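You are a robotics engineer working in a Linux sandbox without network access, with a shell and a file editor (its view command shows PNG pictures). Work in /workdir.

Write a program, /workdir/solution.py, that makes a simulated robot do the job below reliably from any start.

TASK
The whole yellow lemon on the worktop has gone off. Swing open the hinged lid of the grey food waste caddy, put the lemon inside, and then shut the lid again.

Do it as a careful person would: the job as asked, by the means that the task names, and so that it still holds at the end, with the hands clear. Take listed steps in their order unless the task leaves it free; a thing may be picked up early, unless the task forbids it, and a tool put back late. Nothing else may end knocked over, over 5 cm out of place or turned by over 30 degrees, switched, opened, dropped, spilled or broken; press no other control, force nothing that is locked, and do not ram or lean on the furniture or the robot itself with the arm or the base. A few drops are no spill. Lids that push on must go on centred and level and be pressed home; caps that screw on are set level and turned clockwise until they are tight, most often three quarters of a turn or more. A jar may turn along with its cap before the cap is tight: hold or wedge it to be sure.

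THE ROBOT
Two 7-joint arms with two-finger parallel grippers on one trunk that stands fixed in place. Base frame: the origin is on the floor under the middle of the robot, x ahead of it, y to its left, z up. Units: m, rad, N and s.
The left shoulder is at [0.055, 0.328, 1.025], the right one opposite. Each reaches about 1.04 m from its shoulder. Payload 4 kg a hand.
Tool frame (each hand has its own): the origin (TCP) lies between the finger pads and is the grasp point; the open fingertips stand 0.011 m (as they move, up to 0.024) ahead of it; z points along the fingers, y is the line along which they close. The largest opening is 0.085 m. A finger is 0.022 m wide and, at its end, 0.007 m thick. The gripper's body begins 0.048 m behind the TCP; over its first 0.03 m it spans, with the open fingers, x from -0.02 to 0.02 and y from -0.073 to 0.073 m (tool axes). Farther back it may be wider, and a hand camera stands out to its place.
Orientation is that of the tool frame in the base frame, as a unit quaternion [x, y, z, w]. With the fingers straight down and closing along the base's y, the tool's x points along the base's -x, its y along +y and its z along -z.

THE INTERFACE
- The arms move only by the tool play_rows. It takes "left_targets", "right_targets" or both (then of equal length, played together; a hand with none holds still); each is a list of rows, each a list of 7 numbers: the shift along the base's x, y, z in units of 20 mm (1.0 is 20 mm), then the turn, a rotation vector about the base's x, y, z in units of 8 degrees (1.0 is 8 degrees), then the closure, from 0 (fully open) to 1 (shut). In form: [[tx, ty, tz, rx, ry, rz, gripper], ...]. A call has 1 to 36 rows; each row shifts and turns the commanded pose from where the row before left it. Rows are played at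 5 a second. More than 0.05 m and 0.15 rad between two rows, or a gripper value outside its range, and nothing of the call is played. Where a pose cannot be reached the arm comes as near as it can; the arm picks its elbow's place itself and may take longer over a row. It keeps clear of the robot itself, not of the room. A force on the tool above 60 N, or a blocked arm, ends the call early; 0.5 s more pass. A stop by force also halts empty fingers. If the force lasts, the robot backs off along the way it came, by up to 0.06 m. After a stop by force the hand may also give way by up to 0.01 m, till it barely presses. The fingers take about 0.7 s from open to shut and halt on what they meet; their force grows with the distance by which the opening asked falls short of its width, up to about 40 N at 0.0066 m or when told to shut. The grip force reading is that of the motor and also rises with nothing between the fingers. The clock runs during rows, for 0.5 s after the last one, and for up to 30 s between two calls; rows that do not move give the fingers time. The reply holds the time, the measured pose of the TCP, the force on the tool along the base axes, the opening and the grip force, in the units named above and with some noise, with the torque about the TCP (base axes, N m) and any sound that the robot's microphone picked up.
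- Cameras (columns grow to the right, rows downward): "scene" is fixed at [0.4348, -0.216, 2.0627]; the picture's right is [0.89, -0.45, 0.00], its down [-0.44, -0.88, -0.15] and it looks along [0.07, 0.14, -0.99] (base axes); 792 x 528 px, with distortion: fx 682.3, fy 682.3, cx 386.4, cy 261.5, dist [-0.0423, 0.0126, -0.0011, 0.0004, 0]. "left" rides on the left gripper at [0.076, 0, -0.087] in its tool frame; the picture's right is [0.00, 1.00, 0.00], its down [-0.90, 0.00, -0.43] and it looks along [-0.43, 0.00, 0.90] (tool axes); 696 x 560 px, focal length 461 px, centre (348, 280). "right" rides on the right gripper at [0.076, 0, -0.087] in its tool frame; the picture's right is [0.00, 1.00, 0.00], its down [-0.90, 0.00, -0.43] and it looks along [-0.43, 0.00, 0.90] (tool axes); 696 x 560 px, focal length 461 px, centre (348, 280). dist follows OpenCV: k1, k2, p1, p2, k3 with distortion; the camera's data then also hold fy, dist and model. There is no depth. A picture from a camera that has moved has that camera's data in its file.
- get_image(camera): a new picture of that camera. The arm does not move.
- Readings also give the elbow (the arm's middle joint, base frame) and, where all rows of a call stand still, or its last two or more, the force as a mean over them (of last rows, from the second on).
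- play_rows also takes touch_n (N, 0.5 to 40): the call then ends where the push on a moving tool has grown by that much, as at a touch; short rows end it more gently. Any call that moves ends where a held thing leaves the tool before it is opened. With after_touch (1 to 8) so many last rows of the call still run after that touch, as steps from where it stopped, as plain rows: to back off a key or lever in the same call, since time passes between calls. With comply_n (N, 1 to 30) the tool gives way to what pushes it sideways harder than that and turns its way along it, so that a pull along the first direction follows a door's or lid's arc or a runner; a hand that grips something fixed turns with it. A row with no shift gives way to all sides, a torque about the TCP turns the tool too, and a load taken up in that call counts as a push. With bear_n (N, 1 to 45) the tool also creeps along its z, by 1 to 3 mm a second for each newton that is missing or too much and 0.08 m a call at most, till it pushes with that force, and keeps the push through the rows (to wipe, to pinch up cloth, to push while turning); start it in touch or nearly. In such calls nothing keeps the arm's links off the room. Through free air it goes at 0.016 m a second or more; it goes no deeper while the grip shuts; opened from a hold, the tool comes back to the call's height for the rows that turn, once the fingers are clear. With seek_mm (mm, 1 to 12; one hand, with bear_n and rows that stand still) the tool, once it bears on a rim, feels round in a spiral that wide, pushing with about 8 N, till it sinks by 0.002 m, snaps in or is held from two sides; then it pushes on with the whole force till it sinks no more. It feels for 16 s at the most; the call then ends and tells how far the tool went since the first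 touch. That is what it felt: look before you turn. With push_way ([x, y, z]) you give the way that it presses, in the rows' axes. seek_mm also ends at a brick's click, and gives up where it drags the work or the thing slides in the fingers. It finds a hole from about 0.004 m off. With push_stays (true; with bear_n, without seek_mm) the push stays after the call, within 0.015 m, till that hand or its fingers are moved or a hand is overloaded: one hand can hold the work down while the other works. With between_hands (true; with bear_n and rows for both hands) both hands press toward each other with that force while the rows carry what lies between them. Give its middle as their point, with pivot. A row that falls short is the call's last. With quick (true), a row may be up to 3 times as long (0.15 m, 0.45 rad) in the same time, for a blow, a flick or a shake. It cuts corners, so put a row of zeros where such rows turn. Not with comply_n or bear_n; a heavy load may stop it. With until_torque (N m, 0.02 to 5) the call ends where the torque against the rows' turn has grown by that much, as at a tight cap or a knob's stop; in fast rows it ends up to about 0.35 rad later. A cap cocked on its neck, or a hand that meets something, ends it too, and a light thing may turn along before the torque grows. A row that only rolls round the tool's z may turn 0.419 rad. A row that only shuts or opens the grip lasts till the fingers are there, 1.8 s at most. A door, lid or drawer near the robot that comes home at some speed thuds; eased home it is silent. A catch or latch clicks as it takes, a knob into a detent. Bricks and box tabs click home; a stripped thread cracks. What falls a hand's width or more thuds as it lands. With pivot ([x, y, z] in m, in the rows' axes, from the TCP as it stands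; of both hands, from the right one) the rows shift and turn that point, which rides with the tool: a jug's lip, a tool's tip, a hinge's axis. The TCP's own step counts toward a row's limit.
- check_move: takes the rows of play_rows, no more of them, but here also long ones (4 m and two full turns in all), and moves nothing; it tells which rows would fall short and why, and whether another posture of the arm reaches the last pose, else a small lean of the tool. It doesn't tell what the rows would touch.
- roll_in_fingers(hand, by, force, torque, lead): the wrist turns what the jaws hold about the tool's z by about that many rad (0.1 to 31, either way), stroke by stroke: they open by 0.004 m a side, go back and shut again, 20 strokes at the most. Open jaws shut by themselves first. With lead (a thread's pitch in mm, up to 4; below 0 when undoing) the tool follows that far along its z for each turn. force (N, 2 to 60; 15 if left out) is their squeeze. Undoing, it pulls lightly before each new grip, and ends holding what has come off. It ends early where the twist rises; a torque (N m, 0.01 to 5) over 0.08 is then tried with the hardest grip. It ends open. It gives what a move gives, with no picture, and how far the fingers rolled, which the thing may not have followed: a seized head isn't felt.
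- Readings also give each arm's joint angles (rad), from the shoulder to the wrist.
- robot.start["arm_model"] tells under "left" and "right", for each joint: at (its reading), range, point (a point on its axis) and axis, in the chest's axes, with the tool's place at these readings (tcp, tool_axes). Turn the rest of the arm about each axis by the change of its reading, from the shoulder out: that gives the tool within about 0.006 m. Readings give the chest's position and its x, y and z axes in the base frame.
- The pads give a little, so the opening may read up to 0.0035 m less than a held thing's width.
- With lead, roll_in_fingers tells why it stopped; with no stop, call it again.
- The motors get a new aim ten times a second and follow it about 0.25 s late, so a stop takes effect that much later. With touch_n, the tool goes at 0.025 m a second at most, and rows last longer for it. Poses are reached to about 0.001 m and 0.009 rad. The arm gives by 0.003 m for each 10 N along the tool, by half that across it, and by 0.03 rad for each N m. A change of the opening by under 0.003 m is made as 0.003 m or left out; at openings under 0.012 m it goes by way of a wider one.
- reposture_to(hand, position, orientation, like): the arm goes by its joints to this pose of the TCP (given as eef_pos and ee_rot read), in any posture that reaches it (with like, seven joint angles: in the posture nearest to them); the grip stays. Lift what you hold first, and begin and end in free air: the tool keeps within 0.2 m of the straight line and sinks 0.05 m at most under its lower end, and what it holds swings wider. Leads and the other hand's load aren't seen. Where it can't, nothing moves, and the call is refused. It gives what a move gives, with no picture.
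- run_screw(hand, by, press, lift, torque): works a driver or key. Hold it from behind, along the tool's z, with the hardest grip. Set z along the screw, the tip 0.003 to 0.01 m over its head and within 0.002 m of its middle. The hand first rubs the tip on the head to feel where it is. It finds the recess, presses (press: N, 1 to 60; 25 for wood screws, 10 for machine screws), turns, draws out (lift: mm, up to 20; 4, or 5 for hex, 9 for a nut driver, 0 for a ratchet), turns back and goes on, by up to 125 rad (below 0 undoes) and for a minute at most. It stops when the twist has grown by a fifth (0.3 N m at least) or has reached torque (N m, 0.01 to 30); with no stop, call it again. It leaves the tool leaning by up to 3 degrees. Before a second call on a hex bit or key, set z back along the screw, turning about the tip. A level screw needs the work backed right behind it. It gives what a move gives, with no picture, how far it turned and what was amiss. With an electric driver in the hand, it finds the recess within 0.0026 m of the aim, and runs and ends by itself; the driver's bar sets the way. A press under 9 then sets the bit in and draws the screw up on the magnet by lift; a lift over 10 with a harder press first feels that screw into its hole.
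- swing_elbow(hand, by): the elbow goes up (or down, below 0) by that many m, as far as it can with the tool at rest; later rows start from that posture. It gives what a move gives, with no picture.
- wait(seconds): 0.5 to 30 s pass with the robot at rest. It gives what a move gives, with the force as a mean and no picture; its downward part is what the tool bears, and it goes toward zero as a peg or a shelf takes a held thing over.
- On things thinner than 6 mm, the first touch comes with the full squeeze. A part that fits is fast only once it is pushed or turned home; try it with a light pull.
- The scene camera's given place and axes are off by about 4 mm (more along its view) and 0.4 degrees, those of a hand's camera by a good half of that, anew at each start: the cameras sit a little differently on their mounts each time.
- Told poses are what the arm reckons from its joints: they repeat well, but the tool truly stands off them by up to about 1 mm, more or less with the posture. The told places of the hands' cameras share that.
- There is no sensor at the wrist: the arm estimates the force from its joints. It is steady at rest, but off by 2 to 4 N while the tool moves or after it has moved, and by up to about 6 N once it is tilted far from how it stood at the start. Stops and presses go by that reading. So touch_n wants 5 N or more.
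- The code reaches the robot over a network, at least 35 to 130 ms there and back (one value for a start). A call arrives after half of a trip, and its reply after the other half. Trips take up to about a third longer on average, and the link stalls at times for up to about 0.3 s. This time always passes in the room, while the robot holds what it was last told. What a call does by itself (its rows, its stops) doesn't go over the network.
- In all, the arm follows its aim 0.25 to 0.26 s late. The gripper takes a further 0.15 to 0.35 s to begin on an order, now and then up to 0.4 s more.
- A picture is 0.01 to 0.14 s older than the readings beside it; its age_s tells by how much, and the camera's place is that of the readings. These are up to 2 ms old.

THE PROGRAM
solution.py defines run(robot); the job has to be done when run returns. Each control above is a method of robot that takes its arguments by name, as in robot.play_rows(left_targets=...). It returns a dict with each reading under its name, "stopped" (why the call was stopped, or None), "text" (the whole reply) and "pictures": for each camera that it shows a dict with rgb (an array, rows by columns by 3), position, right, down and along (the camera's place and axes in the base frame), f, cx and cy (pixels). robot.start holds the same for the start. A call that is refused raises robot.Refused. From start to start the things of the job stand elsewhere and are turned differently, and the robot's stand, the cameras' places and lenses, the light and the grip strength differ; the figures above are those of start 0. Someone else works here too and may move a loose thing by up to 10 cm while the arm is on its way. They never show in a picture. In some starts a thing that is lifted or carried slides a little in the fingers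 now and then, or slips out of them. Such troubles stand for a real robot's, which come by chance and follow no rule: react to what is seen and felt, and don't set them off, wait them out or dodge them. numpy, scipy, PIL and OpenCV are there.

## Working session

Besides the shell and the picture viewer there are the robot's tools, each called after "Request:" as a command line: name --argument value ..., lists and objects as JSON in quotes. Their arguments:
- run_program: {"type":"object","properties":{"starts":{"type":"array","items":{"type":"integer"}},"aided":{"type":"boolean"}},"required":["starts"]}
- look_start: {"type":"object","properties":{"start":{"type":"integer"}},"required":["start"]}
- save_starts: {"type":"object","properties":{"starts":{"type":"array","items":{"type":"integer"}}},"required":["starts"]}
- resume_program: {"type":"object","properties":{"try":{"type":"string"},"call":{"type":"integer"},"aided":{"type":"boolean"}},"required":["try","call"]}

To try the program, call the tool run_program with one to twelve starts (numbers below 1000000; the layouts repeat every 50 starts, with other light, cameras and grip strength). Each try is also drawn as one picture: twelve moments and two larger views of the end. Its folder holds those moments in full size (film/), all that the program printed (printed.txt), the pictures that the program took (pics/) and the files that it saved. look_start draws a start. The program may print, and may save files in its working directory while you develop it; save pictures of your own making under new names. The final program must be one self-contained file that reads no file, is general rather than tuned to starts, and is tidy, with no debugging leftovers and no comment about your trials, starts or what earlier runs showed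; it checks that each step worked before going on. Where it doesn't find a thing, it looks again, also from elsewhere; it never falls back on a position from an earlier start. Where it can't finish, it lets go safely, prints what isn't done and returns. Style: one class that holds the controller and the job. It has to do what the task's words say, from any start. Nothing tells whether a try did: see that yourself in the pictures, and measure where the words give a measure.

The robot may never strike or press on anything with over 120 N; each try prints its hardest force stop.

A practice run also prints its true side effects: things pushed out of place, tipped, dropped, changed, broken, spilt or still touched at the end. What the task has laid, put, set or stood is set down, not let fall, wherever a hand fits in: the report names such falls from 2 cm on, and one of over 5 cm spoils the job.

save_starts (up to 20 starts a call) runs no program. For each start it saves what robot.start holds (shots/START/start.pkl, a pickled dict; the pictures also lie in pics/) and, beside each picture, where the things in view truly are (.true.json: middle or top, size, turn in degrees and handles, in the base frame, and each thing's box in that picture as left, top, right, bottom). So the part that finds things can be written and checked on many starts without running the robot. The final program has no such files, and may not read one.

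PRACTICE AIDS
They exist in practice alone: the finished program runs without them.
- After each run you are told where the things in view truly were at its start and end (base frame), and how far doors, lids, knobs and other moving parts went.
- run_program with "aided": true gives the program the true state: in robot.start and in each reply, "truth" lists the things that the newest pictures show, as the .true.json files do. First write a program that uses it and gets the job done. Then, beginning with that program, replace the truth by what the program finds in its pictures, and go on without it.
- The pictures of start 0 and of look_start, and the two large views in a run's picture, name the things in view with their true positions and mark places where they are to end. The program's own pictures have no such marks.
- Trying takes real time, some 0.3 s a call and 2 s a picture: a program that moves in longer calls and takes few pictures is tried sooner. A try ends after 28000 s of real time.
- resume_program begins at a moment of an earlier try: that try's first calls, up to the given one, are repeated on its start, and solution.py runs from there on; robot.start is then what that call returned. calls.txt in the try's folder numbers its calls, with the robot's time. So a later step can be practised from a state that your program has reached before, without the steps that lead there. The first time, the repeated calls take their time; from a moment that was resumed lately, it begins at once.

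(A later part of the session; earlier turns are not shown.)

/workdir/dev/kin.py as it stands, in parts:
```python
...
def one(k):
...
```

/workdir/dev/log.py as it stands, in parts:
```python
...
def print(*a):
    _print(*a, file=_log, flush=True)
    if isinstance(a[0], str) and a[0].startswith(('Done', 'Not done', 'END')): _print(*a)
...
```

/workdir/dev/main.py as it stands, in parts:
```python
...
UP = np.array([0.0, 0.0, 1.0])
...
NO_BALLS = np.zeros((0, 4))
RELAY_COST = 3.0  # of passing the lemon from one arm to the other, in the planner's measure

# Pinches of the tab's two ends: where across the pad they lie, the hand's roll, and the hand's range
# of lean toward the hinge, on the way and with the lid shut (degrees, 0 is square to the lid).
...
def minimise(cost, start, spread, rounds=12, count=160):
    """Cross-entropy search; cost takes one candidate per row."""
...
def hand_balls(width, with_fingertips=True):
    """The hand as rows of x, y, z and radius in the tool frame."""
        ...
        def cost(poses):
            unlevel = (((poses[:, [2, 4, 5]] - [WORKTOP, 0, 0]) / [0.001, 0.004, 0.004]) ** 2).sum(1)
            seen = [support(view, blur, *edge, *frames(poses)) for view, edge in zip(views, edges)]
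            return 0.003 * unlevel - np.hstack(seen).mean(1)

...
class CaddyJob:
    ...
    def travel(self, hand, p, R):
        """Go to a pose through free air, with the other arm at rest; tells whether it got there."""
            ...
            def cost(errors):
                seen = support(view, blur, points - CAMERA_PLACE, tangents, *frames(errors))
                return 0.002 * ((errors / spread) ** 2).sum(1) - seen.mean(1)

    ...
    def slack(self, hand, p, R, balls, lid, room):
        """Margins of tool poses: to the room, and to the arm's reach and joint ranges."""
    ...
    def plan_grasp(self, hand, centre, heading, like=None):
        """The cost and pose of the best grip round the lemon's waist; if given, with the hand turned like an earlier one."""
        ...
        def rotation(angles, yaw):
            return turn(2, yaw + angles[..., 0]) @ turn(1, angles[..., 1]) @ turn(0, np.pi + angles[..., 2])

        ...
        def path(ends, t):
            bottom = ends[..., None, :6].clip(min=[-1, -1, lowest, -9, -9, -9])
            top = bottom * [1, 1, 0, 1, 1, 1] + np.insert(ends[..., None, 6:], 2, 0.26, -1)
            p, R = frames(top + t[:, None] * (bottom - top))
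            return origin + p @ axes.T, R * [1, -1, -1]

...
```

```bash
cd /workdir; sed -n 760,1070p dev/main.py
```

```text
                    leans = np.radians(degrees)
                    gaps = seat(pinch, leans).clip(min=0)
                    p, R = self.tab_pose(pinch, leans, ARC[:, None], gaps)
                    costs = penalty(self.slack(hand, p, R, balls, ARC[:, None], 0.01)) + (gaps / 0.003) ** 2
                    costs[0, (degrees < shut_low) | (degrees > shut_high)] = np.inf
                    # The poses by which the fingers come and go must be in reach too.
                    for end, distance in ((0, 0.0), (0, 0.03), (-1, 0.0), (-1, 0.03)):
                        reach = self.slack(hand, *self.stand_off(pinch, leans, ARC[end], distance), balls, ARC[end], 0.01)[:, 1]
                        costs[end] += 40 * (-reach).clip(min=0)
                    q = joints_for(hand, p, R)
                    # A rolled pinch creeps along the pads when it pivots on the tab.
                    pivoting = 2 * (leans - leans[:, None]) ** 2 + 0.3 * abs(roll) * np.abs(leans - leans[:, None])
                    total, trail = costs[0], []
                    for k in range(1, len(ARC)):
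                        ways = total[:, None] + ((q[k] - q[k - 1][:, None]) ** 2).sum(-1) + pivoting
                        trail.append(ways.argmin(0))
                        total = ways.min(0) + costs[k]
                    picks = [total.argmin()]
                    for before in reversed(trail):
                        picks.append(before[picks[-1]])
                    plans.append((total.min() + 0.05 * abs(roll), hand, pinch, leans[picks[::-1]]))
        return sorted(plans, key=lambda plan: plan[0])

    def plan_grasp(self, hand, centre, heading, like=None):
        """The cost and pose of the best grip round the lemon's waist; if given, with the hand turned like an earlier one."""
        balls, limits = hand_balls(0.08), np.array([0.3, 0.95, 0.2])

        def rotation(angles, yaw):
            return turn(2, yaw + angles[..., 0]) @ turn(1, angles[..., 1]) @ turn(0, np.pi + angles[..., 2])

        def cost(angles, yaw):
            R = rotation(angles, yaw)[:, None]
            p = centre + 0.003 * UP + np.array([0, 0, 0.05])[:, None] * UP - np.array([0, 0.05, 0])[:, None] * R[..., 2]
            slack = self.slack(hand, p, R, balls[balls[:, 2] < -0.02], self.lid, 0.015)
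            camera_below = (-R[:, 0, 2, 0]).clip(min=0)
            return penalty(slack).mean(1) + 0.5 * ((angles / limits) ** 2 + 4 * (angles / limits) ** 8).sum(1) + 0.3 * camera_below

        yaws = [heading, heading + np.pi]
        if like is not None:
            yaws = [max(yaws, key=lambda yaw: np.trace(rotation(np.zeros(3), yaw) @ like.T))]
        options = [(*minimise(lambda angles: cost(angles, yaw), np.zeros(3), limits / 2, 6), yaw) for yaw in yaws]
        angles, value, yaw = min(options, key=lambda option: option[1])
        return value, centre + 0.003 * UP, rotation(angles, yaw)

    def plan_descent(self, hand, load):
        """The cost and poses of the best way from above the caddy down to its floor, or as deep as the arm gets."""
        origin, axes = frames(self.caddy)
        balls = np.vstack([hand_balls(0.07), load])
        lowest = CADDY_FLOOR + LEMON_REACH + 0.01

        def path(ends, t):
            bottom = ends[..., None, :6].clip(min=[-1, -1, lowest, -9, -9, -9])
            top = bottom * [1, 1, 0, 1, 1, 1] + np.insert(ends[..., None, 6:], 2, 0.26, -1)
            p, R = frames(top + t[:, None] * (bottom - top))
            return origin + p @ axes.T, R * [1, -1, -1]

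        def cost(ends, t=np.linspace(0, 1, 12)):
            p, R = path(ends, t)
            costs = penalty(self.slack(hand, p, R, balls, OPEN, 0.012))
            inside = outside(ends[:, 0], ends[:, 1], 0.05, 0.06, 0.02).clip(min=0)
            short = ends[:, 2] - lowest
            return (costs.mean(1) + costs.max(1) + 60 * np.abs(short) + 240 * (short - 0.02).clip(min=0) + 1000 * inside
                    + (ends[:, 4:6] ** 2).sum(1) + (ends[:, 8:] ** 2).sum(1))

        seeds = np.zeros((3000, 11))
        seeds[:, :6] = RANDOM.uniform([-0.05, -0.06, lowest, -np.pi, -0.65, -0.65], [0.05, 0.06, 0.14, np.pi, 0.65, 0.65], (3000, 6))
        seeds = seeds[np.argsort(cost(seeds, np.ones(1)))[:150]]
        spread = [0.01, 0.01, 0.015, 0.2, 0.1, 0.1, 0.03, 0.03, 0.1, 0.1, 0.1]
        results = []
        for _ in range(3):
            seeds = seeds[np.argsort(cost(seeds))]
            results.append(minimise(cost, seeds[0], spread, 16, 120))
            seeds = np.vstack([seeds[np.cos(seeds[:, 3] - seeds[0, 3]) < 0.8], seeds[-1]])
        ends, value = min(results, key=lambda result: result[1])
        return value, *path(ends, np.linspace(0, 1, 12))

    def appraise(self, hand, lemon):
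        """What it costs a hand to fetch the lemon, to carry it over the caddy and to take it down inside."""
        grasp, p, R = self.plan_grasp(hand, *lemon)
        load = self.lemon_balls(R, lemon[1])
        descent, ps, Rs = self.plan_descent(hand, load)
        fetch = self.plan_route(hand, self.parking(hand), self.ease(hand, p - 0.11 * R[:, 2], R), NO_BALLS)[0]
        carry = self.plan_route(hand, joints_for(hand, p + 0.05 * UP, R), (ps[0], Rs[0]), load)[0]
        return grasp + fetch, carry, descent

    def plan_relay(self, hand, p, R, heading):
        """The cost and pose of the best place between a gripped lemon and the caddy to lay it down for the other arm."""
        (other,), balls, options = set(SIDE) - {hand}, hand_balls(FULL_OPENING, with_fingertips=False), []
        for share in (0.0, 0.15, 0.3, 0.45, 0.6):
            spot = p + share * (self.caddy[:3] - p) * [1, 1, 0]
            for twist in np.linspace(-1.5, 1.5, 7):
                turned, lemon = turn(2, twist) @ R, (spot - 0.003 * UP, heading + twist)
                stops = spot + np.array([0 * UP, 0.07 * UP, -0.1 * turned[:, 2]])
                laying = penalty(self.slack(hand, stops, turned, balls, self.lid, 0.03)).max() + 0.1 * abs(twist)
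                options.append((laying + self.plan_grasp(other, *lemon)[0], laying, spot, turned, lemon))
        _, laying, spot, turned, lemon = min(options, key=lambda option: option[0])
        carry = self.plan_route(hand, joints_for(hand, p + 0.05 * UP, R), (spot + 0.07 * UP, turned), self.lemon_balls(R, heading))[0]
        return carry + laying + sum(self.appraise(other, lemon)), spot, turned

    def choose_hand(self, lemon):
        """The hand that fetches the lemon, and whether it has to pass it on to the other."""
        costs = {hand: self.appraise(hand, lemon) for hand in SIDE}
        ways = [(sum(costs[hand]), hand, False) for hand in SIDE]
        for hand in SIDE:
            if costs[hand][0] + RELAY_COST < min(ways)[0]:
                relay = self.plan_relay(hand, *self.plan_grasp(hand, *lemon)[1:], lemon[1])[0]
                ways.append((costs[hand][0] + RELAY_COST + relay, hand, True))
        return min(ways)[1:]

    # ------------------------------------------------------------ the lid

    def reach_tab(self, hand, pinch, lean, press):
        """Bring the open fingers to the lid's rim on both sides of the tab, looking on the way."""
        if not self.travel(hand, *self.viewpoint(hand, *self.stand_off(pinch, lean, self.lid, 0.1))):
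            return False
        views = [self.look(hand)]
        if self.survey(views[0]) > 0.045 or not self.travel(hand, *self.ease(hand, *self.stand_off(pinch, lean, self.lid, 0.09))):
            return False
        views.append(self.look(hand))
        if not self.confirm(views):
            return False
        self.follow(hand, *self.stand_off(pinch, lean, self.lid, 0.03), step=0.012)
        if not self.confirm(views + [self.look(hand)]):
            return False
        # Closing fingers also advance, so most of their closing is done before they touch.
        self.opening[hand] = TAB_WIDTH + 0.008
        return (self.follow(hand, *self.stand_off(pinch, lean, self.lid, 0.0), step=0.005, touch_n=15)
                and self.follow(hand, *self.tab_pose(pinch, lean, self.lid, seat(pinch, lean) - press), step=0.002))

    def holds_tab(self, hand):
        return abs(self.width(hand) - TAB_WIDTH) < 0.0025 and self.state[hand + "_grasp_force"] > 3

    def tab_path(self, pinch, leans, arc):
        """Tool poses that carry the pinched tab along the arc, ending firmly shut or just short of the open stop."""
        p, R = self.tab_pose(pinch, leans[0], arc[0], np.array([seat(pinch, leans[0]), 0.0]))
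        seated = (p[0] - p[1]) @ R
        angles = np.interp(arc, ARC, ARC - np.radians(np.r_[0.6, np.zeros(len(ARC) - 2), 1.5]))
        # The upright lid is kept in slight tension: pushed down, it would tip the caddy backward.
        p, R = self.tab_pose(pinch, leans, angles, np.interp(angles, [0, 1.45, OPEN], [0, 0.002, 0.0008]))
        return p + R @ seated, R

    def swing_once(self, plan, goal, press):
        """Pinch the tab and carry it along the lid's arc; tells whether the lid is then seen at its goal."""
        _, hand, pinch, leans = plan
        arc, leans = (ARC, leans) if goal else (ARC[::-1], leans[::-1])
        held = self.reach_tab(hand, pinch, leans[0], press)
        if held:
            self.grip(hand, TAB_WIDTH - 0.0045)
            held = self.holds_tab(hand)
        if held:
            p, R = self.tab_path(pinch, leans, arc)
            held = self.follow(hand, p[1:-1], R[1:-1], step=0.01) and self.follow(hand, p[-1], R[-1], step=0.001)
            held = held and self.holds_tab(hand)
        if held:
            self.lid = goal
        self.back_off(hand)
        return held and self.travel(hand, *self.viewpoint(hand, *self.aim[hand])) and self.survey(self.look(hand)) < 0.045

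    def back_off(self, hand):
        """Open the fingers and take them away from the tab: outward from the hinge, then backward."""
        self.grip(hand, FULL_OPENING)
        (p, R), (origin, axes) = self.aim[hand], frames(self.caddy)
        outward = unit((p - origin) @ axes * [1, 0, 1] - HINGE) @ axes.T
        self.follow(hand, [p + 0.008 * outward, p + 0.008 * outward - 0.03 * R[:, 2]], [R, R], step=0.006)
        self.follow(hand, *self.ease(hand, p + 0.008 * outward - 0.08 * R[:, 2], R), step=0.015)

    def swing_lid(self, goal):
        for attempt in range(8):
            if self.lid == goal:
                return
            plans = self.plan_swings()
            plans = [plan for plan in plans if plan[0] < plans[0][0] + 6]
            # The open lid would give way to the fingers, so only the shut one is pressed.
            press = (0.0012 if goal else -0.0005) + 0.0005 * (attempt % 3)
            swung = self.swing_once(plans[attempt // 2 % len(plans)], goal, press)
            if not (swung and goal):
                self.find_caddy()
        if self.lid != goal:
            raise RuntimeError("the lid's tab can't be held")

    # ------------------------------------------------------------ the lemon

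    def lemon_balls(self, R, heading):
        """The lemon in the frame of a tool that has just gripped it."""
        along = turn(2, heading)[:, 0] @ R
        return np.array([[*(k * along - 0.003 * UP @ R), radius] for k, radius in ((-0.022, 0.021), (0, 0.03), (0.022, 0.021))])

    def holds_lemon(self, hand):
        if self.opening[hand] == 0 and self.width(hand) > 0.035:
            return True
        self.load[hand] = NO_BALLS
        return False

    def pick_lemon(self, hand, lemon):
        _, p, R = self.plan_grasp(hand, *lemon)
        for distance in (0.11, 0.06):
            if not self.travel(hand, *self.ease(hand, p - distance * R[:, 2], R)):
                return False
            expected, lemon = lemon, self.spot_lemon(self.look(hand), lemon)
            if lemon is None or np.linalg.norm(lemon[0] - expected[0]) > distance / 4 or abs(np.sin(lemon[1] - expected[1])) > 0.5:
                return False
            _, p, R = self.plan_grasp(hand, *lemon, like=R)
        self.follow(hand, p - 0.05 * R[:, 2], R, step=0.01)
        if self.follow(hand, p, R, step=0.005, touch_n=15):
            self.grip(hand, 0.0)
        if not self.holds_lemon(hand):
            self.grip(hand, FULL_OPENING)
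            self.follow(hand, p - 0.08 * R[:, 2], R, step=0.015)
            return False
        self.load[hand], self.picked_at = self.lemon_balls(R, lemon[1]), (p, R)
        self.follow(hand, p + 0.05 * UP, R, step=0.01)
        return self.holds_lemon(hand)

    def clearance(self, hand, floor):
        """How high the held lemon hangs over a level."""
        load = self.load[hand]
        return (placed(load[:, :3], *self.aim[hand])[:, 2] - load[:, 3]).min() - floor

    def set_down(self, hand, floor, opening):
        """Lower the held lemon onto what lies under it, as far as the arm fits, and let go."""
        p, R = self.aim[hand]
        lower = p - np.linspace(0.001, max(self.clearance(hand, floor), 0.001), 20)[:, None] * UP
        fits = self.slack(hand, lower[1:], R, hand_balls(opening), self.lid, 0.03)[:, 0] > -0.25
        self.follow(hand, lower[fits.cumprod().sum()], R, step=0.004, touch_n=10)
        self.load[hand] = NO_BALLS
        self.grip(hand, opening)

    def lay_down(self, hand, p, R):
        """Lay the held lemon on the worktop at a pose like the one that picked it up; it stays held unless it gets there."""
        if self.travel(hand, *self.ease(hand, p + 0.07 * UP, R)):
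            self.follow(hand, p + 0.01 * UP, R, step=0.005, touch_n=15)
        if self.holds_lemon(hand) and np.linalg.norm(self.pose(hand)[0] - p) < 0.03:
            self.set_down(hand, WORKTOP, FULL_OPENING)
            self.follow(hand, self.aim[hand][0] - 0.1 * R[:, 2], R, step=0.015)

    def put_in(self, hand):
        """Take the held lemon down to the caddy's floor; tells whether it is seen to lie there."""
        for _ in range(3):
            _, p, R = self.plan_descent(hand, self.load[hand])
            if not self.travel(hand, p[0], R[0]):
                return False
            before, view = self.caddy, self.look(hand)
            if not self.holds_lemon(hand):
                return self.sees_lemon_inside(view)
            off = self.survey(view)
            if off > 0.04:
                return False
            if off > 0.008:
                continue
            p += self.caddy[:3] - before[:3]
            self.follow(hand, p, R, step=0.005, touch_n=15)
            reached = np.linalg.norm(p - self.aim[hand][0], axis=1).argmin()
            floor = self.caddy[2] + CADDY_FLOOR
            if self.holds_lemon(hand) and self.clearance(hand, floor) < 0.045:
                self.set_down(hand, floor, 0.072)
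            self.follow(hand, p[reached::-1], R[reached::-1], step=0.012)
            if not self.holds_lemon(hand):
                self.grip(hand, FULL_OPENING)
                return self.sees_lemon_inside(self.look(hand))
        return False

    def bin_lemon(self):
        for _ in range(7):
            lemon = self.find_lemon()
            if lemon is None:
                return
            hand, passes_on = self.choose_hand(lemon)
            if self.pick_lemon(hand, lemon):
                if passes_on:
                    self.lay_down(hand, *self.plan_relay(hand, *self.picked_at, lemon[1])[1:])
                elif self.put_in(hand):
                    return
            self.let_go()
            self.find_caddy()
            if self.holds_lemon(hand):
                if self.lid == OPEN and self.put_in(hand):
                    return
                break
            self.swing_lid(OPEN)
        raise RuntimeError("the lemon can't be brought into the caddy")

    # ------------------------------------------------------------ the job

    def let_go(self):
        """Open both hands; a held lemon is first laid back where it was, and is never let fall."""
        for hand in SIDE:
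            if self.holds_lemon(hand):
                self.lay_down(hand, *self.picked_at)
            if self.opening[hand] != FULL_OPENING and not self.holds_lemon(hand):
                self.grip(hand, FULL_OPENING)

    def run(self):
        steps = [("open the lid", lambda: self.swing_lid(OPEN)), ("put the lemon inside", self.bin_lemon),
                 ("shut the lid", lambda: self.swing_lid(0.0))]
        try:
            for hand in SIDE:
                self.unfold(hand, WORKTOP + 0.32, rest_joints(hand))
            self.find_caddy()
            while steps:
                steps[0][1]()
                steps.pop(0)
            print("Done: the lemon lies in the caddy and the lid is shut.")
        except (RuntimeError, self.robot.Refused) as trouble:
            print(f"Not done: {', '.join(name for name, _ in steps)} ({trouble}).")
            self.let_go()
        for hand in SIDE:
            self.rest(hand)


def run(robot):
    CaddyJob(robot).run()
```

```bash
cd /workdir; cat dev/log.py; echo ------; cat dev/blind.py; echo -----; cat dev/relay.py; echo ----; cat dev/kin.py
```

```text
import pickle, time as _time
np.set_printoptions(precision=3, suppress=True, linewidth=200)
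_print = print
_log = open('log.txt', 'w')
def print(*a):
    _print(*a, file=_log, flush=True)
    if isinstance(a[0], str) and a[0].startswith(('Done', 'Not done', 'END')): _print(*a)
class Logged(CaddyJob):
    truth = {}
    views = []
    def t(s): return '%5.1f' % s.state['time_s']
    def true_caddy(s):
        c, l = s.truth.get('food waste caddy'), s.truth.get('food waste caddy lid')
        return None if not (c and l) else (np.array(c['centre']), np.radians(c['yaw'] - 90), l['now'], np.array(l['handles'][0]))
    def err(s):
        t = s.true_caddy()
        if t is None or s.caddy is None: return ''
        o, A = frames(s.caddy); L = A @ turn(1, -s.lid)
        return 'true %s lid %.0f xy err %s tab err(u,s,n) %s' % (t[0][:2], t[2], np.round((o - t[0])[:2] * 1000), np.round((o + A @ HINGE + L @ [.1965, 0, .004] - t[3]) @ L * 1000, 1))
    def look(s, camera):
        v = super().look(camera)
        for t in s.state.get('truth') or []: s.truth[t['name']] = t
        s.views.append(dict(view=dict(v), camera=camera, caddy=s.caddy, lid=s.lid, truth=dict(s.truth), why=__import__('inspect').stack()[1].function, t=s.state['time_s']))
        s.last = v
        return v
    def note(s, hand, reply):
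        aim = s.aim[hand]; ok = super().note(hand, reply)
        if not ok or np.linalg.norm(s.pose(hand)[0] - aim[0]) > .003: print(s.t(), '  !!' if not ok else '  ..', hand, reply['stopped'], [(k, reply[k]) for k in reply if not k.startswith(('left_', 'right_', 'chest', 'time', 'text', 'pict', 'truth', 'stopped'))], s.state[hand + '_wrist_force'], (s.pose(hand)[0] - aim[0]) * 1000, '%.3f' % Rotation.from_matrix(s.pose(hand)[1] @ aim[1].T).magnitude(), s.state[hand + '_joint angles'])
        for l in reply['text'].split('\n'):
            if 'sound' in l or 'thud' in l or 'heard' in l: print(s.t(), '  ##', l)
        return ok
    def survey(s, view):
        r = super().survey(view)
        print(s.t(), 'survey %.4f score %.2f' % (r, fit_caddy([s.last], s.caddy, s.lid, 0.0001, (1.2,))[0]), s.err()); return r
    def confirm(s, views):
        r = super().confirm(views)
        print(s.t(), 'confirm', r, 'score %.2f' % fit_caddy(views[-1:], s.caddy, s.lid, 0.0005, (1.2,))[0], s.err()); return r
    def find_caddy(s):
        super().find_caddy(); print(s.t(), 'find_caddy', s.caddy, '%.0f' % np.degrees(s.lid), s.err())
    def sees_lemon_inside(s, view):
        r = super().sees_lemon_inside(view); print(s.t(), 'inside', r, s.truth.get('lemon', {}).get('centre')); return r
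    def spot_lemon(s, view, e=None):
        r = super().spot_lemon(view, e); t = s.truth.get('lemon')
        print(s.t(), 'lemon', r and (r[0], round(float(r[1]), 2)), t and t['centre'], '' if r else yellow_blobs(view, .929)); return r
    def grip(s, hand, o):
        super().grip(hand, o)
        if o < .08: print(s.t(), 'grip', hand, '%.4f' % o, s.width(hand), s.state[hand + '_grasp_force'], s.state[hand + '_wrist_force'])
    def raise_elbow(s, hand):
        e = lambda: np.linalg.norm(elbow_at(hand, joints_for(hand, *s.aim[hand])) - s.state[hand + '_elbow']); a = e()
        super().raise_elbow(hand)
        print(s.t(), 'at', hand, s.pose(hand)[0], 'elbow off %.3f -> %.3f' % (a, e()), np.round(s.state[hand + '_joint angles'], 2))
    def swing_once(s, plan, goal, press):
        print(s.t(), 'SWING %.1f' % plan[0], plan[1], np.array(plan[2]), np.degrees(plan[3][::4])); r = super().swing_once(plan, goal, press); print(s.t(), 'swing', r); return r
    def pick_lemon(s, hand, lemon):
        r = super().pick_lemon(hand, lemon); print(s.t(), 'PICK', hand, r, s.width(hand)); return r
    def put_in(s, hand):
        r = super().put_in(hand); print(s.t(), 'PUT', hand, r, s.truth.get('lemon', {}).get('centre'), s.err()); return r
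    def back_off(s, hand):
        print(s.t(), 'back_off', s.width(hand), s.state[hand + '_wrist_force'], s.state[hand + '_joint angles']); super().back_off(hand)
    def choose_hand(s, lemon):
        r = super().choose_hand(lemon); print(s.t(), 'CHOOSE', r); return r
    def plan_relay(s, hand, p, R, h):
        r = super().plan_relay(hand, p, R, h); print(s.t(), 'HANDOVER plan', hand, '%.1f' % r[0], r[1]); return r
    def lay_down(s, hand, p, R):
        super().lay_down(hand, p, R); print(s.t(), 'LAY', hand, p, s.width(hand))
    def appraise(s, hand, lemon):
        r = super().appraise(hand, lemon); print(s.t(), 'appraise', hand, lemon[0], np.array(r)); return r
    def plan_route(s, hand, first, goal, load):
        r = super().plan_route(hand, first, goal, load)
        if __import__('inspect').stack()[1].function == 'sweep':
            print(s.t(), 'route', hand, '%.2f' % r[0], 'NO ROUTE !!' if r[1] is None else 'gap %.0f' % (50 * s.slack(hand, r[1], r[2], s.balls(hand), s.lid, .05)[:, 0].min()))
        return r
    def set_down(s, hand, floor, o):
        a = s.pose(hand)[0]; super().set_down(hand, floor, o); print(s.t(), 'set_down', a, s.pose(hand)[0], 'tilt %.0f' % np.degrees(np.arccos(min(1, -s.pose(hand)[1][2, 2]))))
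def run(robot):
    j = Logged(robot); j.views = []; j.truth = {}
    try: j.run()
    finally:
        for v in j.views: v['view'].pop('gradients', None)
        pickle.dump(j.views, open('views.pkl', 'wb'))
        print('END', j.t(), 'cpu %.0f' % _time.process_time())
------


class Blind(Logged):
    blind = {'find_caddy': 2, 'find_lemon': 2}
    def look(s, camera):
        v = super().look(camera)
        if camera == 'scene':
            who = __import__('inspect').stack()[2].function
            if s.blind.get(who, 0) > 0:
                s.blind[who] -= 1
                v['rgb'] = np.full_like(v['rgb'], 90)
        return v
    def find_caddy(s):
        super().find_caddy(); print(s.t(), 'edge', s.inward, s.front)
Logged = Blind
-----


class Relay(Logged):
    forced = False
    def choose_hand(s, lemon):
        r = super().choose_hand(lemon)
        if s.forced: return r
        s.forced = True
        return min(SIDE, key=lambda h: s.plan_grasp(h, *lemon)[0]), True
Logged = Relay
----
"""Kinematic stand-in: runs the whole job with true perception and measures the gaps of all moves."""
import sys,time,inspect,pickle,json,io,contextlib; sys.path.insert(0,'/workdir/dev')
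import main
from main import *
from multiprocessing import Pool
np.set_printoptions(precision=2,suppress=True,linewidth=220)
def real_layouts():
    try: return pickle.load(open('/workdir/dev/layouts.pkl','rb'))
    except FileNotFoundError: pass
    from p3 import job
    out=[]
    for s in range(50):
        j,w=job(s)
        if s==46: j.inward,j.front=turn(2,np.radians(-44))[:,0],.453
        out.append((j.caddy,j.inward,j.front,w.true_lemon,w.true_axis))
    pickle.dump(out,open('/workdir/dev/layouts.pkl','wb')); return out
L=real_layouts()
class Fake:
    class Refused(Exception): pass
    def __init__(s,caddy,lemon):
        s.caddy,s.lid,s.lemon=caddy,0.,lemon; s.held=None; s.pinch=None; s.events=[]; s.worst={}; s.calls=0
        s.q={h:rest_joints(h) for h in SIDE}; s.w=dict.fromkeys(SIDE,FULL_OPENING); s.P={h:pose_for(h,s.q[h]) for h in SIDE}
        s.start=s.reply()
    def reply(s,**extra):
        r=dict(stopped=None,text='',**extra)
        for h in SIDE:
            r[h+'_eef_pos']=s.P[h][0].tolist(); r[h+'_ee_rot']=Rotation.from_matrix(s.P[h][1]).as_quat().tolist(); r[h+'_gripper_width']=s.w[h]
            r[h+'_grasp_force']=20.; r[h+'_elbow']=elbow_at(h,s.q[h]); r[h+'_joint angles']=[0]*6+[SIDE[h]*s.q[h][5]]
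        return r
    def tab(s):
        o,A=frames(s.caddy); return o+A@(HINGE+turn(1,-s.lid)@TAB)
    def where(s):
        return '<'.join([f.function for f in inspect.stack(0)[2:9] if f.filename.endswith('main.py') and f.function not in('run','<lambda>')][:4])
    def check(s,h,why):
        o,A=frames(s.caddy); p,R=s.P[h]
        if s.pinch==h:
            v=(p-o)@A-HINGE; c=(s.contact@R.T+p-o)@A-HINGE; s.lid=float(np.clip(np.arctan2(c[2],c[0])-np.arctan2(TAB[2],TAB[0]),0,OPEN))
        if s.held==h: s.lemon=(p+R@s.rel[0],np.arctan2(*(R@s.rel[1])[1::-1]))
        for g in SIDE:
            p,R=s.P[g]; b=hand_balls(s.w[g],np.linalg.norm(p-s.tab())>.06); wr,el=p-HAND*R[:,2],elbow_at(g,s.q[g]); t=np.linspace(0,1,12)[:,None]
            parts={'hand':(placed(b[:,:3],p,R),b[:,3]),'fore':(wr+t*(el-wr),.047),'upper':(el+t*(shoulder(g)-el),.052)}
            if s.held==g: parts['lemon']=(s.lemon[0][None],.028)
            for n,(pts,r) in parts.items():
                gap=(caddy_gap((pts-o)@A,s.lid)-r).min()
                if n!='lemon': gap=min(gap,(pts[:,2]-WORKTOP-r).min())
                k=(g[0]+' '+n,why)
                if gap<s.worst.get(k,-.002): s.worst[k]=gap
    def go(s,h,p,R):
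        q=joints_for(h,p,R); q[5]+=2*np.pi*round((s.q[h][5]-q[5])/2/np.pi)
        span=np.linalg.norm(p-HAND*R[:,2]-shoulder(h))
        if span>.7345 or q[2]>2.6 or abs(q[5])>3.1 or q[4]>2.6: return False
        s.q[h],s.P[h]=q,(p,R); return True
    def play_rows(s,left_targets=None,right_targets=None,**kw):
        h='left' if left_targets else 'right'; why=s.where(); s.calls+=1
        for row in np.array(left_targets or right_targets):
            assert np.linalg.norm(row[:3])*.02<=.05 and np.linalg.norm(row[3:6])*np.radians(8)<=.15 and 0<=row[6]<=1
            p,R=s.P[h]
            if not s.go(h,p+.02*row[:3],Rotation.from_rotvec(np.radians(8)*row[3:6]).as_matrix()@R):
                s.events.append('reach '+why); return s.reply(**{'out of reach':1})
            p,R=s.P[h]; ask=(1-row[6])*FULL_OPENING
            if ask<.069 and np.linalg.norm(p-s.tab())<.035:
                if s.pinch!=h: s.pinch,s.contact=h,(s.tab()-p)@R
                s.w[h]=.07
            elif ask<.05 and (s.held==h or np.linalg.norm(p-s.lemon[0])<.02):
                if s.held!=h: s.held,s.rel=h,((s.lemon[0]-p)@R,turn(2,s.lemon[1])[:,0]@R)
                s.w[h]=.052
            else:
                s.w[h]=ask
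                if s.pinch==h: s.pinch=None; s.lid=OPEN if s.lid>1.6 else 0.
                if s.held==h:
                    s.held=None; fall=s.lemon[0][2]-.933
                    if fall>.01: s.events.append('FALL %.0f'%(fall*1000))
                    s.lemon=(np.r_[s.lemon[0][:2],.929],s.lemon[1])
            s.check(h,why)
        return s.reply()
    def reposture_to(s,hand,position,orientation,like):
        a=s.q[hand]; b=joints_for(hand,np.array(position),Rotation.from_quat(orientation).as_matrix()); why=s.where()
        if s.calls>2: s.events.append('reposture')
        for t in np.linspace(0,1,30):
            s.q[hand]=a+t*(b-a); s.P[hand]=pose_for(hand,s.q[hand]); s.check(hand,why)
        return s.reply()
class Job(CaddyJob):
    def calibrate(s,h): return None
    def look(s,camera):
        if camera in SIDE: s.aim[camera]=s.pose(camera)
        s.on_look(inspect.stack(0)[1].function); return {}
    def find_caddy(s):
        next(s.lookouts()); s.caddy,s.lid=s.robot.caddy.copy(),s.robot.lid; s.inward,s.front=s.edge
    def off(s): return np.linalg.norm((s.robot.caddy-s.caddy)[:4]*[1,1,1,.1])
    def survey(s,view):
        off=s.off()
        if off>.045 or s.lid!=s.robot.lid: return np.inf
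        s.caddy=s.robot.caddy.copy(); return off
    def confirm(s,views): return s.off()<.01
    def spot_lemon(s,view,e=None): return None if s.in_caddy(s.robot.lemon[0]) else s.robot.lemon
    def sees_lemon_inside(s,view): return bool(s.in_caddy(s.robot.lemon[0]))
    def plan_route(s,*a):
        r=super().plan_route(*a)
        if r[1] is None and inspect.stack(0)[1].function=='sweep': s.robot.events.append('noroute '+s.robot.where())
        return r
    def choose_hand(s,lemon):
        r=super().choose_hand(lemon)
        if r[1]: s.robot.events.append('relay')
        return r
def one(k):
    rng=np.random.default_rng(k); main.RANDOM=np.random.default_rng(k)
    pool=[int(x) for x in sys.argv[4].split(',')] if len(sys.argv)>4 else range(50)
    n=pool[k%len(pool)]; caddy,inward,front,lemon,axis=L[n]; caddy=caddy.copy(); along=np.cross(UP,inward)
    def clear(c,l):
        o,A=frames(c); return .065<c[:3]@inward-front<.2 and .03<l@inward-front<.23 and outside(*((l-o)@A)[:2],.095,.108,.035)>.06
    if sys.argv[3]=='random':
        while True:
            c=caddy[:3]+along*rng.uniform(-.05,.05); c+=(front+rng.uniform(.075,.19)-c@inward)*inward; c=np.r_[c,rng.uniform(-np.pi,np.pi),0,0]
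            l=lemon+along*rng.uniform(-.1,.04); l+=(front+rng.uniform(.03,.22)-l@inward)*inward
            if clear(c,l): break
        caddy,lemon,axis=c,l,rng.uniform(0,np.pi)
    r=Fake(caddy,(lemon,axis)); j=Job(r); j.edge=inward,front; looks=[]; target=rng.choice(['caddy','caddy','lemon'])
    def on_look(who):
        looks.append(who)
        if who==('reach_tab' if target=='caddy' else 'pick_lemon') and looks.count(who)==(3 if target=='caddy' else 2):
            for _ in range(200):
                d=turn(2,rng.uniform(0,7))[:,0]*rng.uniform(.05,.1)
                c,l=(r.caddy+np.r_[d,rng.uniform(-.2,.2),0,0],r.lemon) if target=='caddy' else (r.caddy,(r.lemon[0]+d,r.lemon[1]+rng.uniform(-.3,.3)))
                old=r.caddy,r.lemon,dict(r.worst); r.caddy,r.lemon=c,l; r.check('left','x'); hit=len(r.worst)>len(old[2]); r.worst=old[2]
                if clear(c,l[0]) and not hit: return
                r.caddy,r.lemon=old[:2]
    j.on_look=on_look; out=io.StringIO(); t=time.time()
    with contextlib.redirect_stdout(out): j.run()
    ev={e:r.events.count(e) for e in r.events}; hits={' '.join(k):round(v*1000) for k,v in r.worst.items()}
    done=out.getvalue().startswith('Done')
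    return done,bool(hits),'%d L%d %s caddy %s %4.0f lemon %s %s %s %s'%(k,n,target,r.caddy[:2],np.degrees(r.caddy[3]),lemon[:2],'' if done else out.getvalue().strip(),ev or '',hits or '') if hits or not done or set(ev)-{'relay'} else ''
if __name__=='__main__':
    bad=hit=n=0
    with Pool(2) as p:
        for d,h,line in p.imap(one,range(int(sys.argv[1]),int(sys.argv[2]))):
            n+=1; bad+=not d; hit+=h
            if line: print(line,flush=True)
    print('runs',n,'not done',bad,'with hits',hit)
```

```bash
cd /workdir; python - <<'E'
s=open('dev/main.py').read()
s=s.replace("""RELAY_COST = 3.0  # of passing the lemon from one arm to the other, in the planner's measure
""","""RELAY_COST = 3.0  # of passing the lemon from one arm to the other, in the planner's measure
HOPELESS_COST = 25.0  # a grasp that costs more is out of reach or would hit something
""")
s=s.replace("""        _, p, R = self.plan_grasp(hand, *lemon)
        for distance in (0.11, 0.06):
            if not self.travel(""","""        cost, p, R = self.plan_grasp(hand, *lemon)
        for distance in (0.11, 0.06):
            if cost > HOPELESS_COST or not self.travel(""")
s=s.replace("""            _, p, R = self.plan_grasp(hand, *lemon, like=R)
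""","""            _, p, R = self.plan_grasp(hand, *lemon, like=R)
""")
open('dev/main.py','w').write(s)
E
grep -h "appraise" runs/03[0-4]*/log.txt | sed 's/.*\] \[//' | awk '{print $1}' | sort -n | awk '{a[NR]=$1} END{print NR, a[1], a[int(NR/4)], a[int(NR/2)], a[int(3*NR/4)], a[NR]}'
export OMP_NUM_THREADS=1; timeout 550 python dev/kin.py 5000 5100 real
```

```text
112 0. 0.027 0.24 1.26 94.
5017 L17 caddy caddy [ 0.71 -0.19]   -9 lemon [0.62 0.31]   {'r hand follow<set_down<put_in<bin_lemon': -7, 'r hand grip<set_down<put_in<bin_lemon': -7}
5026 L26 caddy caddy [ 0.69 -0.31]   15 lemon [0.59 0.04]  {'FALL 28': 1} {'r hand follow<set_down<put_in<bin_lemon': -7, 'r fore follow<set_down<put_in<bin_lemon': -3, 'r hand grip<set_down<put_in<bin_lemon': -7, 'r fore grip<set_down<put_in<bin_lemon': -3}
5028 L28 lemon caddy [ 0.67 -0.29]   26 lemon [0.64 0.35]  {'FALL 19': 1} {'l hand follow<set_down<put_in<bin_lemon': -7, 'l hand grip<set_down<put_in<bin_lemon': -7}
5038 L38 caddy caddy [ 0.73 -0.23]  -45 lemon [ 0.69 -0.05]  {'relay': 1} {'l hand follow<pick_lemon<bin_lemon': -15}
5067 L17 caddy caddy [ 0.68 -0.19]   -7 lemon [0.62 0.31]   {'r hand follow<set_down<put_in<bin_lemon': -7, 'r hand grip<set_down<put_in<bin_lemon': -7}
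5068 L18 caddy caddy [ 0.68 -0.18]  -85 lemon [0.71 0.09]   {'l hand follow<set_down<put_in<bin_lemon': -2, 'l hand grip<set_down<put_in<bin_lemon': -2}
5073 L23 caddy caddy [ 0.76 -0.17] -160 lemon [0.74 0.39]   {'l hand follow<set_down<put_in<bin_lemon': -6, 'l hand grip<set_down<put_in<bin_lemon': -6}
5097 L47 caddy caddy [ 0.63 -0.41]   -6 lemon [ 0.56 -0.04]  {'FALL 27': 1} {'r fore follow<set_down<put_in<bin_lemon': -6, 'r fore grip<set_down<put_in<bin_lemon': -6}
runs 100 not done 0 with hits 8
```

```bash
cd /workdir; cat > dev/k3.py <<'E'
import sys; sys.argv=['x','0','1',sys.argv[2],*sys.argv[3:]] if False else sys.argv
k=int(sys.argv[1]); sys.argv=['x','0','1']+sys.argv[2:]
sys.path.insert(0,'/workdir/dev')
import kin
from kin import *
J=kin.Job
class Job(J):
    def plan_grasp(s,hand,c,h,like=None):
        r=J.plan_grasp(s,hand,c,h,like)
        who=inspect.stack(0)[1].function
        if who!='plan_relay':
            b=hand_balls(.08); b=b[b[:,2]<-.02]; p,R=r[1:]
            sl=s.slack(hand,np.array([p,p-.05*R[:,2],p+.05*UP]),R,b,s.lid,.015)
            print(who,hand,c,'%.2f cost %.1f'%(h,r[0]),R[:,2],'gap',sl[:,0]*15,file=sys.stderr)
        return r
    def appraise(s,hand,l):
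        r=J.appraise(s,hand,l); print('appraise',hand,np.array(r),file=sys.stderr); return r
    def choose_hand(s,l):
        r=J.choose_hand(s,l); print('choose',r,file=sys.stderr); return r
kin.Job=Job
print(one(k))
E
export OMP_NUM_THREADS=1; python dev/k3.py 5038 real
```

```text
(True, True, "5038 L38 caddy caddy [ 0.73 -0.23]  -45 lemon [ 0.69 -0.05]  {'relay': 1} {'l hand follow<pick_lemon<bin_lemon': -15}")appraise left [ 0.69 -0.05  0.93] 0.82 cost 2.4 [-0.13 -0.55 -0.83] gap [17.1  36.69  7.96]
appraise left [ 2.46  5.11 38.21]
appraise right [ 0.69 -0.05  0.93] 0.82 cost 7.2 [ 0.69  0.39 -0.61] gap [-0.44 10.35 -5.37]
appraise right [8.25 5.63 0.04]
choose_hand left [ 0.69 -0.05  0.93] 0.82 cost 2.4 [-0.12 -0.51 -0.85] gap [14.95 31.77  5.2 ]
appraise right [ 0.69 -0.05  0.93] 1.82 cost 0.8 [ 0.29 -0.4  -0.87] gap [11.21 36.72 17.15]
appraise right [0.92 1.72 0.05]
choose ('left', True)
pick_lemon left [ 0.69 -0.05  0.93] 0.82 cost 2.5 [-0.12 -0.54 -0.83] gap [17.23 36.19  7.72]
pick_lemon left [ 0.69 -0.05  0.93] 0.82 cost 2.5 [-0.12 -0.54 -0.83] gap [17.35 35.5   7.17]
pick_lemon left [ 0.69 -0.05  0.93] 0.82 cost 4.0 [ 0.75  0.37 -0.56] gap [ 4.9  16.74  0.13]
appraise right [ 0.69 -0.05  0.93] -0.68 cost 0.4 [ 0.39 -0.33 -0.86] gap [10.99 37.47 17.13]
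appraise right [0.5  1.42 0.07]
appraise left [ 0.69 -0.05  0.93] -0.68 cost 0.6 [ 0.35 -0.44 -0.82] gap [17.92 46.53 22.94]
appraise left [ 0.64  3.81 55.73]
appraise right [ 0.69 -0.05  0.93] -0.68 cost 0.4 [ 0.4  -0.32 -0.86] gap [11.32 38.41 18.1 ]
appraise right [0.51 1.65 0.06]
choose ('right', False)
pick_lemon right [ 0.69 -0.05  0.93] -0.68 cost 0.4 [ 0.39 -0.33 -0.86] gap [11.23 38.3  18.03]
pick_lemon right [ 0.69 -0.05  0.93] -0.68 cost 0.4 [ 0.39 -0.33 -0.86] gap [11.54 38.7  18.27]
pick_lemon right [ 0.69 -0.05  0.93] -0.68 cost 0.4 [ 0.39 -0.32 -0.86] gap [10.78 37.74 17.7 ]
```

```bash
cd /workdir; python - <<'E'
s=open('dev/main.py').read()
old="""        yaws = [heading, heading + np.pi]
        if like is not None:
            yaws = [max(yaws, key=lambda yaw: np.trace(rotation(np.zeros(3), yaw) @ like.T))]
        options = [(*minimise(lambda angles: cost(angles, yaw), np.zeros(3), limits / 2, 6), yaw) for yaw in yaws]
"""
new="""        yaws, start, spread = [heading, heading + np.pi], np.zeros(3), limits / 2
        if like is not None:
            former, *tilts = Rotation.from_matrix(like * [1, -1, -1]).as_euler("ZYX")
            yaws, start, spread = [max(yaws, key=lambda yaw: np.cos(yaw - former))], [0, *tilts], [0.1, 0.06, 0.05]
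        options = [(*minimise(lambda angles: cost(angles, yaw), start, spread, 6), yaw) for yaw in yaws]
"""
assert old in s
s=s.replace(old,new).replace("if given, with the hand turned like an earlier one.","if given, close to an earlier one.")
open('dev/main.py','w').write(s)
E
export OMP_NUM_THREADS=1; python dev/k3.py 5038 real 2>&1 | grep -v appraise; timeout 500 python dev/kin.py 5100 5220 real
```

```text
choose_hand left [ 0.69 -0.05  0.93] 0.82 cost 2.4 [-0.12 -0.51 -0.85] gap [14.95 31.77  5.2 ]
choose ('left', True)
pick_lemon left [ 0.69 -0.05  0.93] 0.82 cost 2.5 [-0.12 -0.54 -0.83] gap [17.23 36.19  7.72]
pick_lemon left [ 0.69 -0.05  0.93] 0.82 cost 2.4 [-0.12 -0.51 -0.85] gap [15.35 31.78  5.08]
pick_lemon left [ 0.69 -0.05  0.93] 0.82 cost 2.4 [-0.11 -0.5  -0.86] gap [14.62 29.36  3.73]
choose ('right', False)
pick_lemon right [ 0.69 -0.05  0.93] 1.82 cost 0.8 [ 0.29 -0.39 -0.88] gap [10.15 35.96 17.06]
pick_lemon right [ 0.69 -0.05  0.93] 1.82 cost 0.8 [ 0.29 -0.39 -0.87] gap [10.57 36.54 17.39]
pick_lemon right [ 0.69 -0.05  0.93] 1.82 cost 0.8 [ 0.29 -0.39 -0.87] gap [10.78 36.8  17.55]
(True, False, '')
5124 L24 lemon caddy [ 0.66 -0.24] -129 lemon [0.67 0.41]   {'l hand follow<set_down<put_in<bin_lemon': -2, 'l hand grip<set_down<put_in<bin_lemon': -2}
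5126 L26 caddy caddy [ 0.62 -0.21]   -6 lemon [0.59 0.04]   {'l hand follow<set_down<put_in<bin_lemon': -4, 'l hand grip<set_down<put_in<bin_lemon': -4}
5131 L31 caddy caddy [0.75 0.04]   72 lemon [0.78 0.4 ]  {'reach follow<back_off<swing_once<swing_lid': 1} 
5147 L47 caddy caddy [ 0.62 -0.36]    6 lemon [ 0.56 -0.04]  {'FALL 21': 1} {'r fore follow<set_down<put_in<bin_lemon': -5, 'r fore grip<set_down<put_in<bin_lemon': -5}
5173 L23 caddy caddy [ 0.65 -0.27] -146 lemon [0.74 0.39]   {'l hand follow<set_down<put_in<bin_lemon': -4, 'l hand grip<set_down<put_in<bin_lemon': -4}
5176 L26 lemon caddy [ 0.69 -0.22]    4 lemon [0.59 0.04]   {'l hand follow<set_down<put_in<bin_lemon': -7, 'l hand grip<set_down<put_in<bin_lemon': -7}
5184 L34 lemon caddy [ 0.65 -0.27]  168 lemon [0.69 0.41]   {'l hand follow<set_down<put_in<bin_lemon': -3, 'l hand grip<set_down<put_in<bin_lemon': -3}
```

```bash
cd /workdir; cp dev/main.py dev/main_v8.py; cat dev/main.py dev/log.py > solution.py
```

```text
(no output)
```

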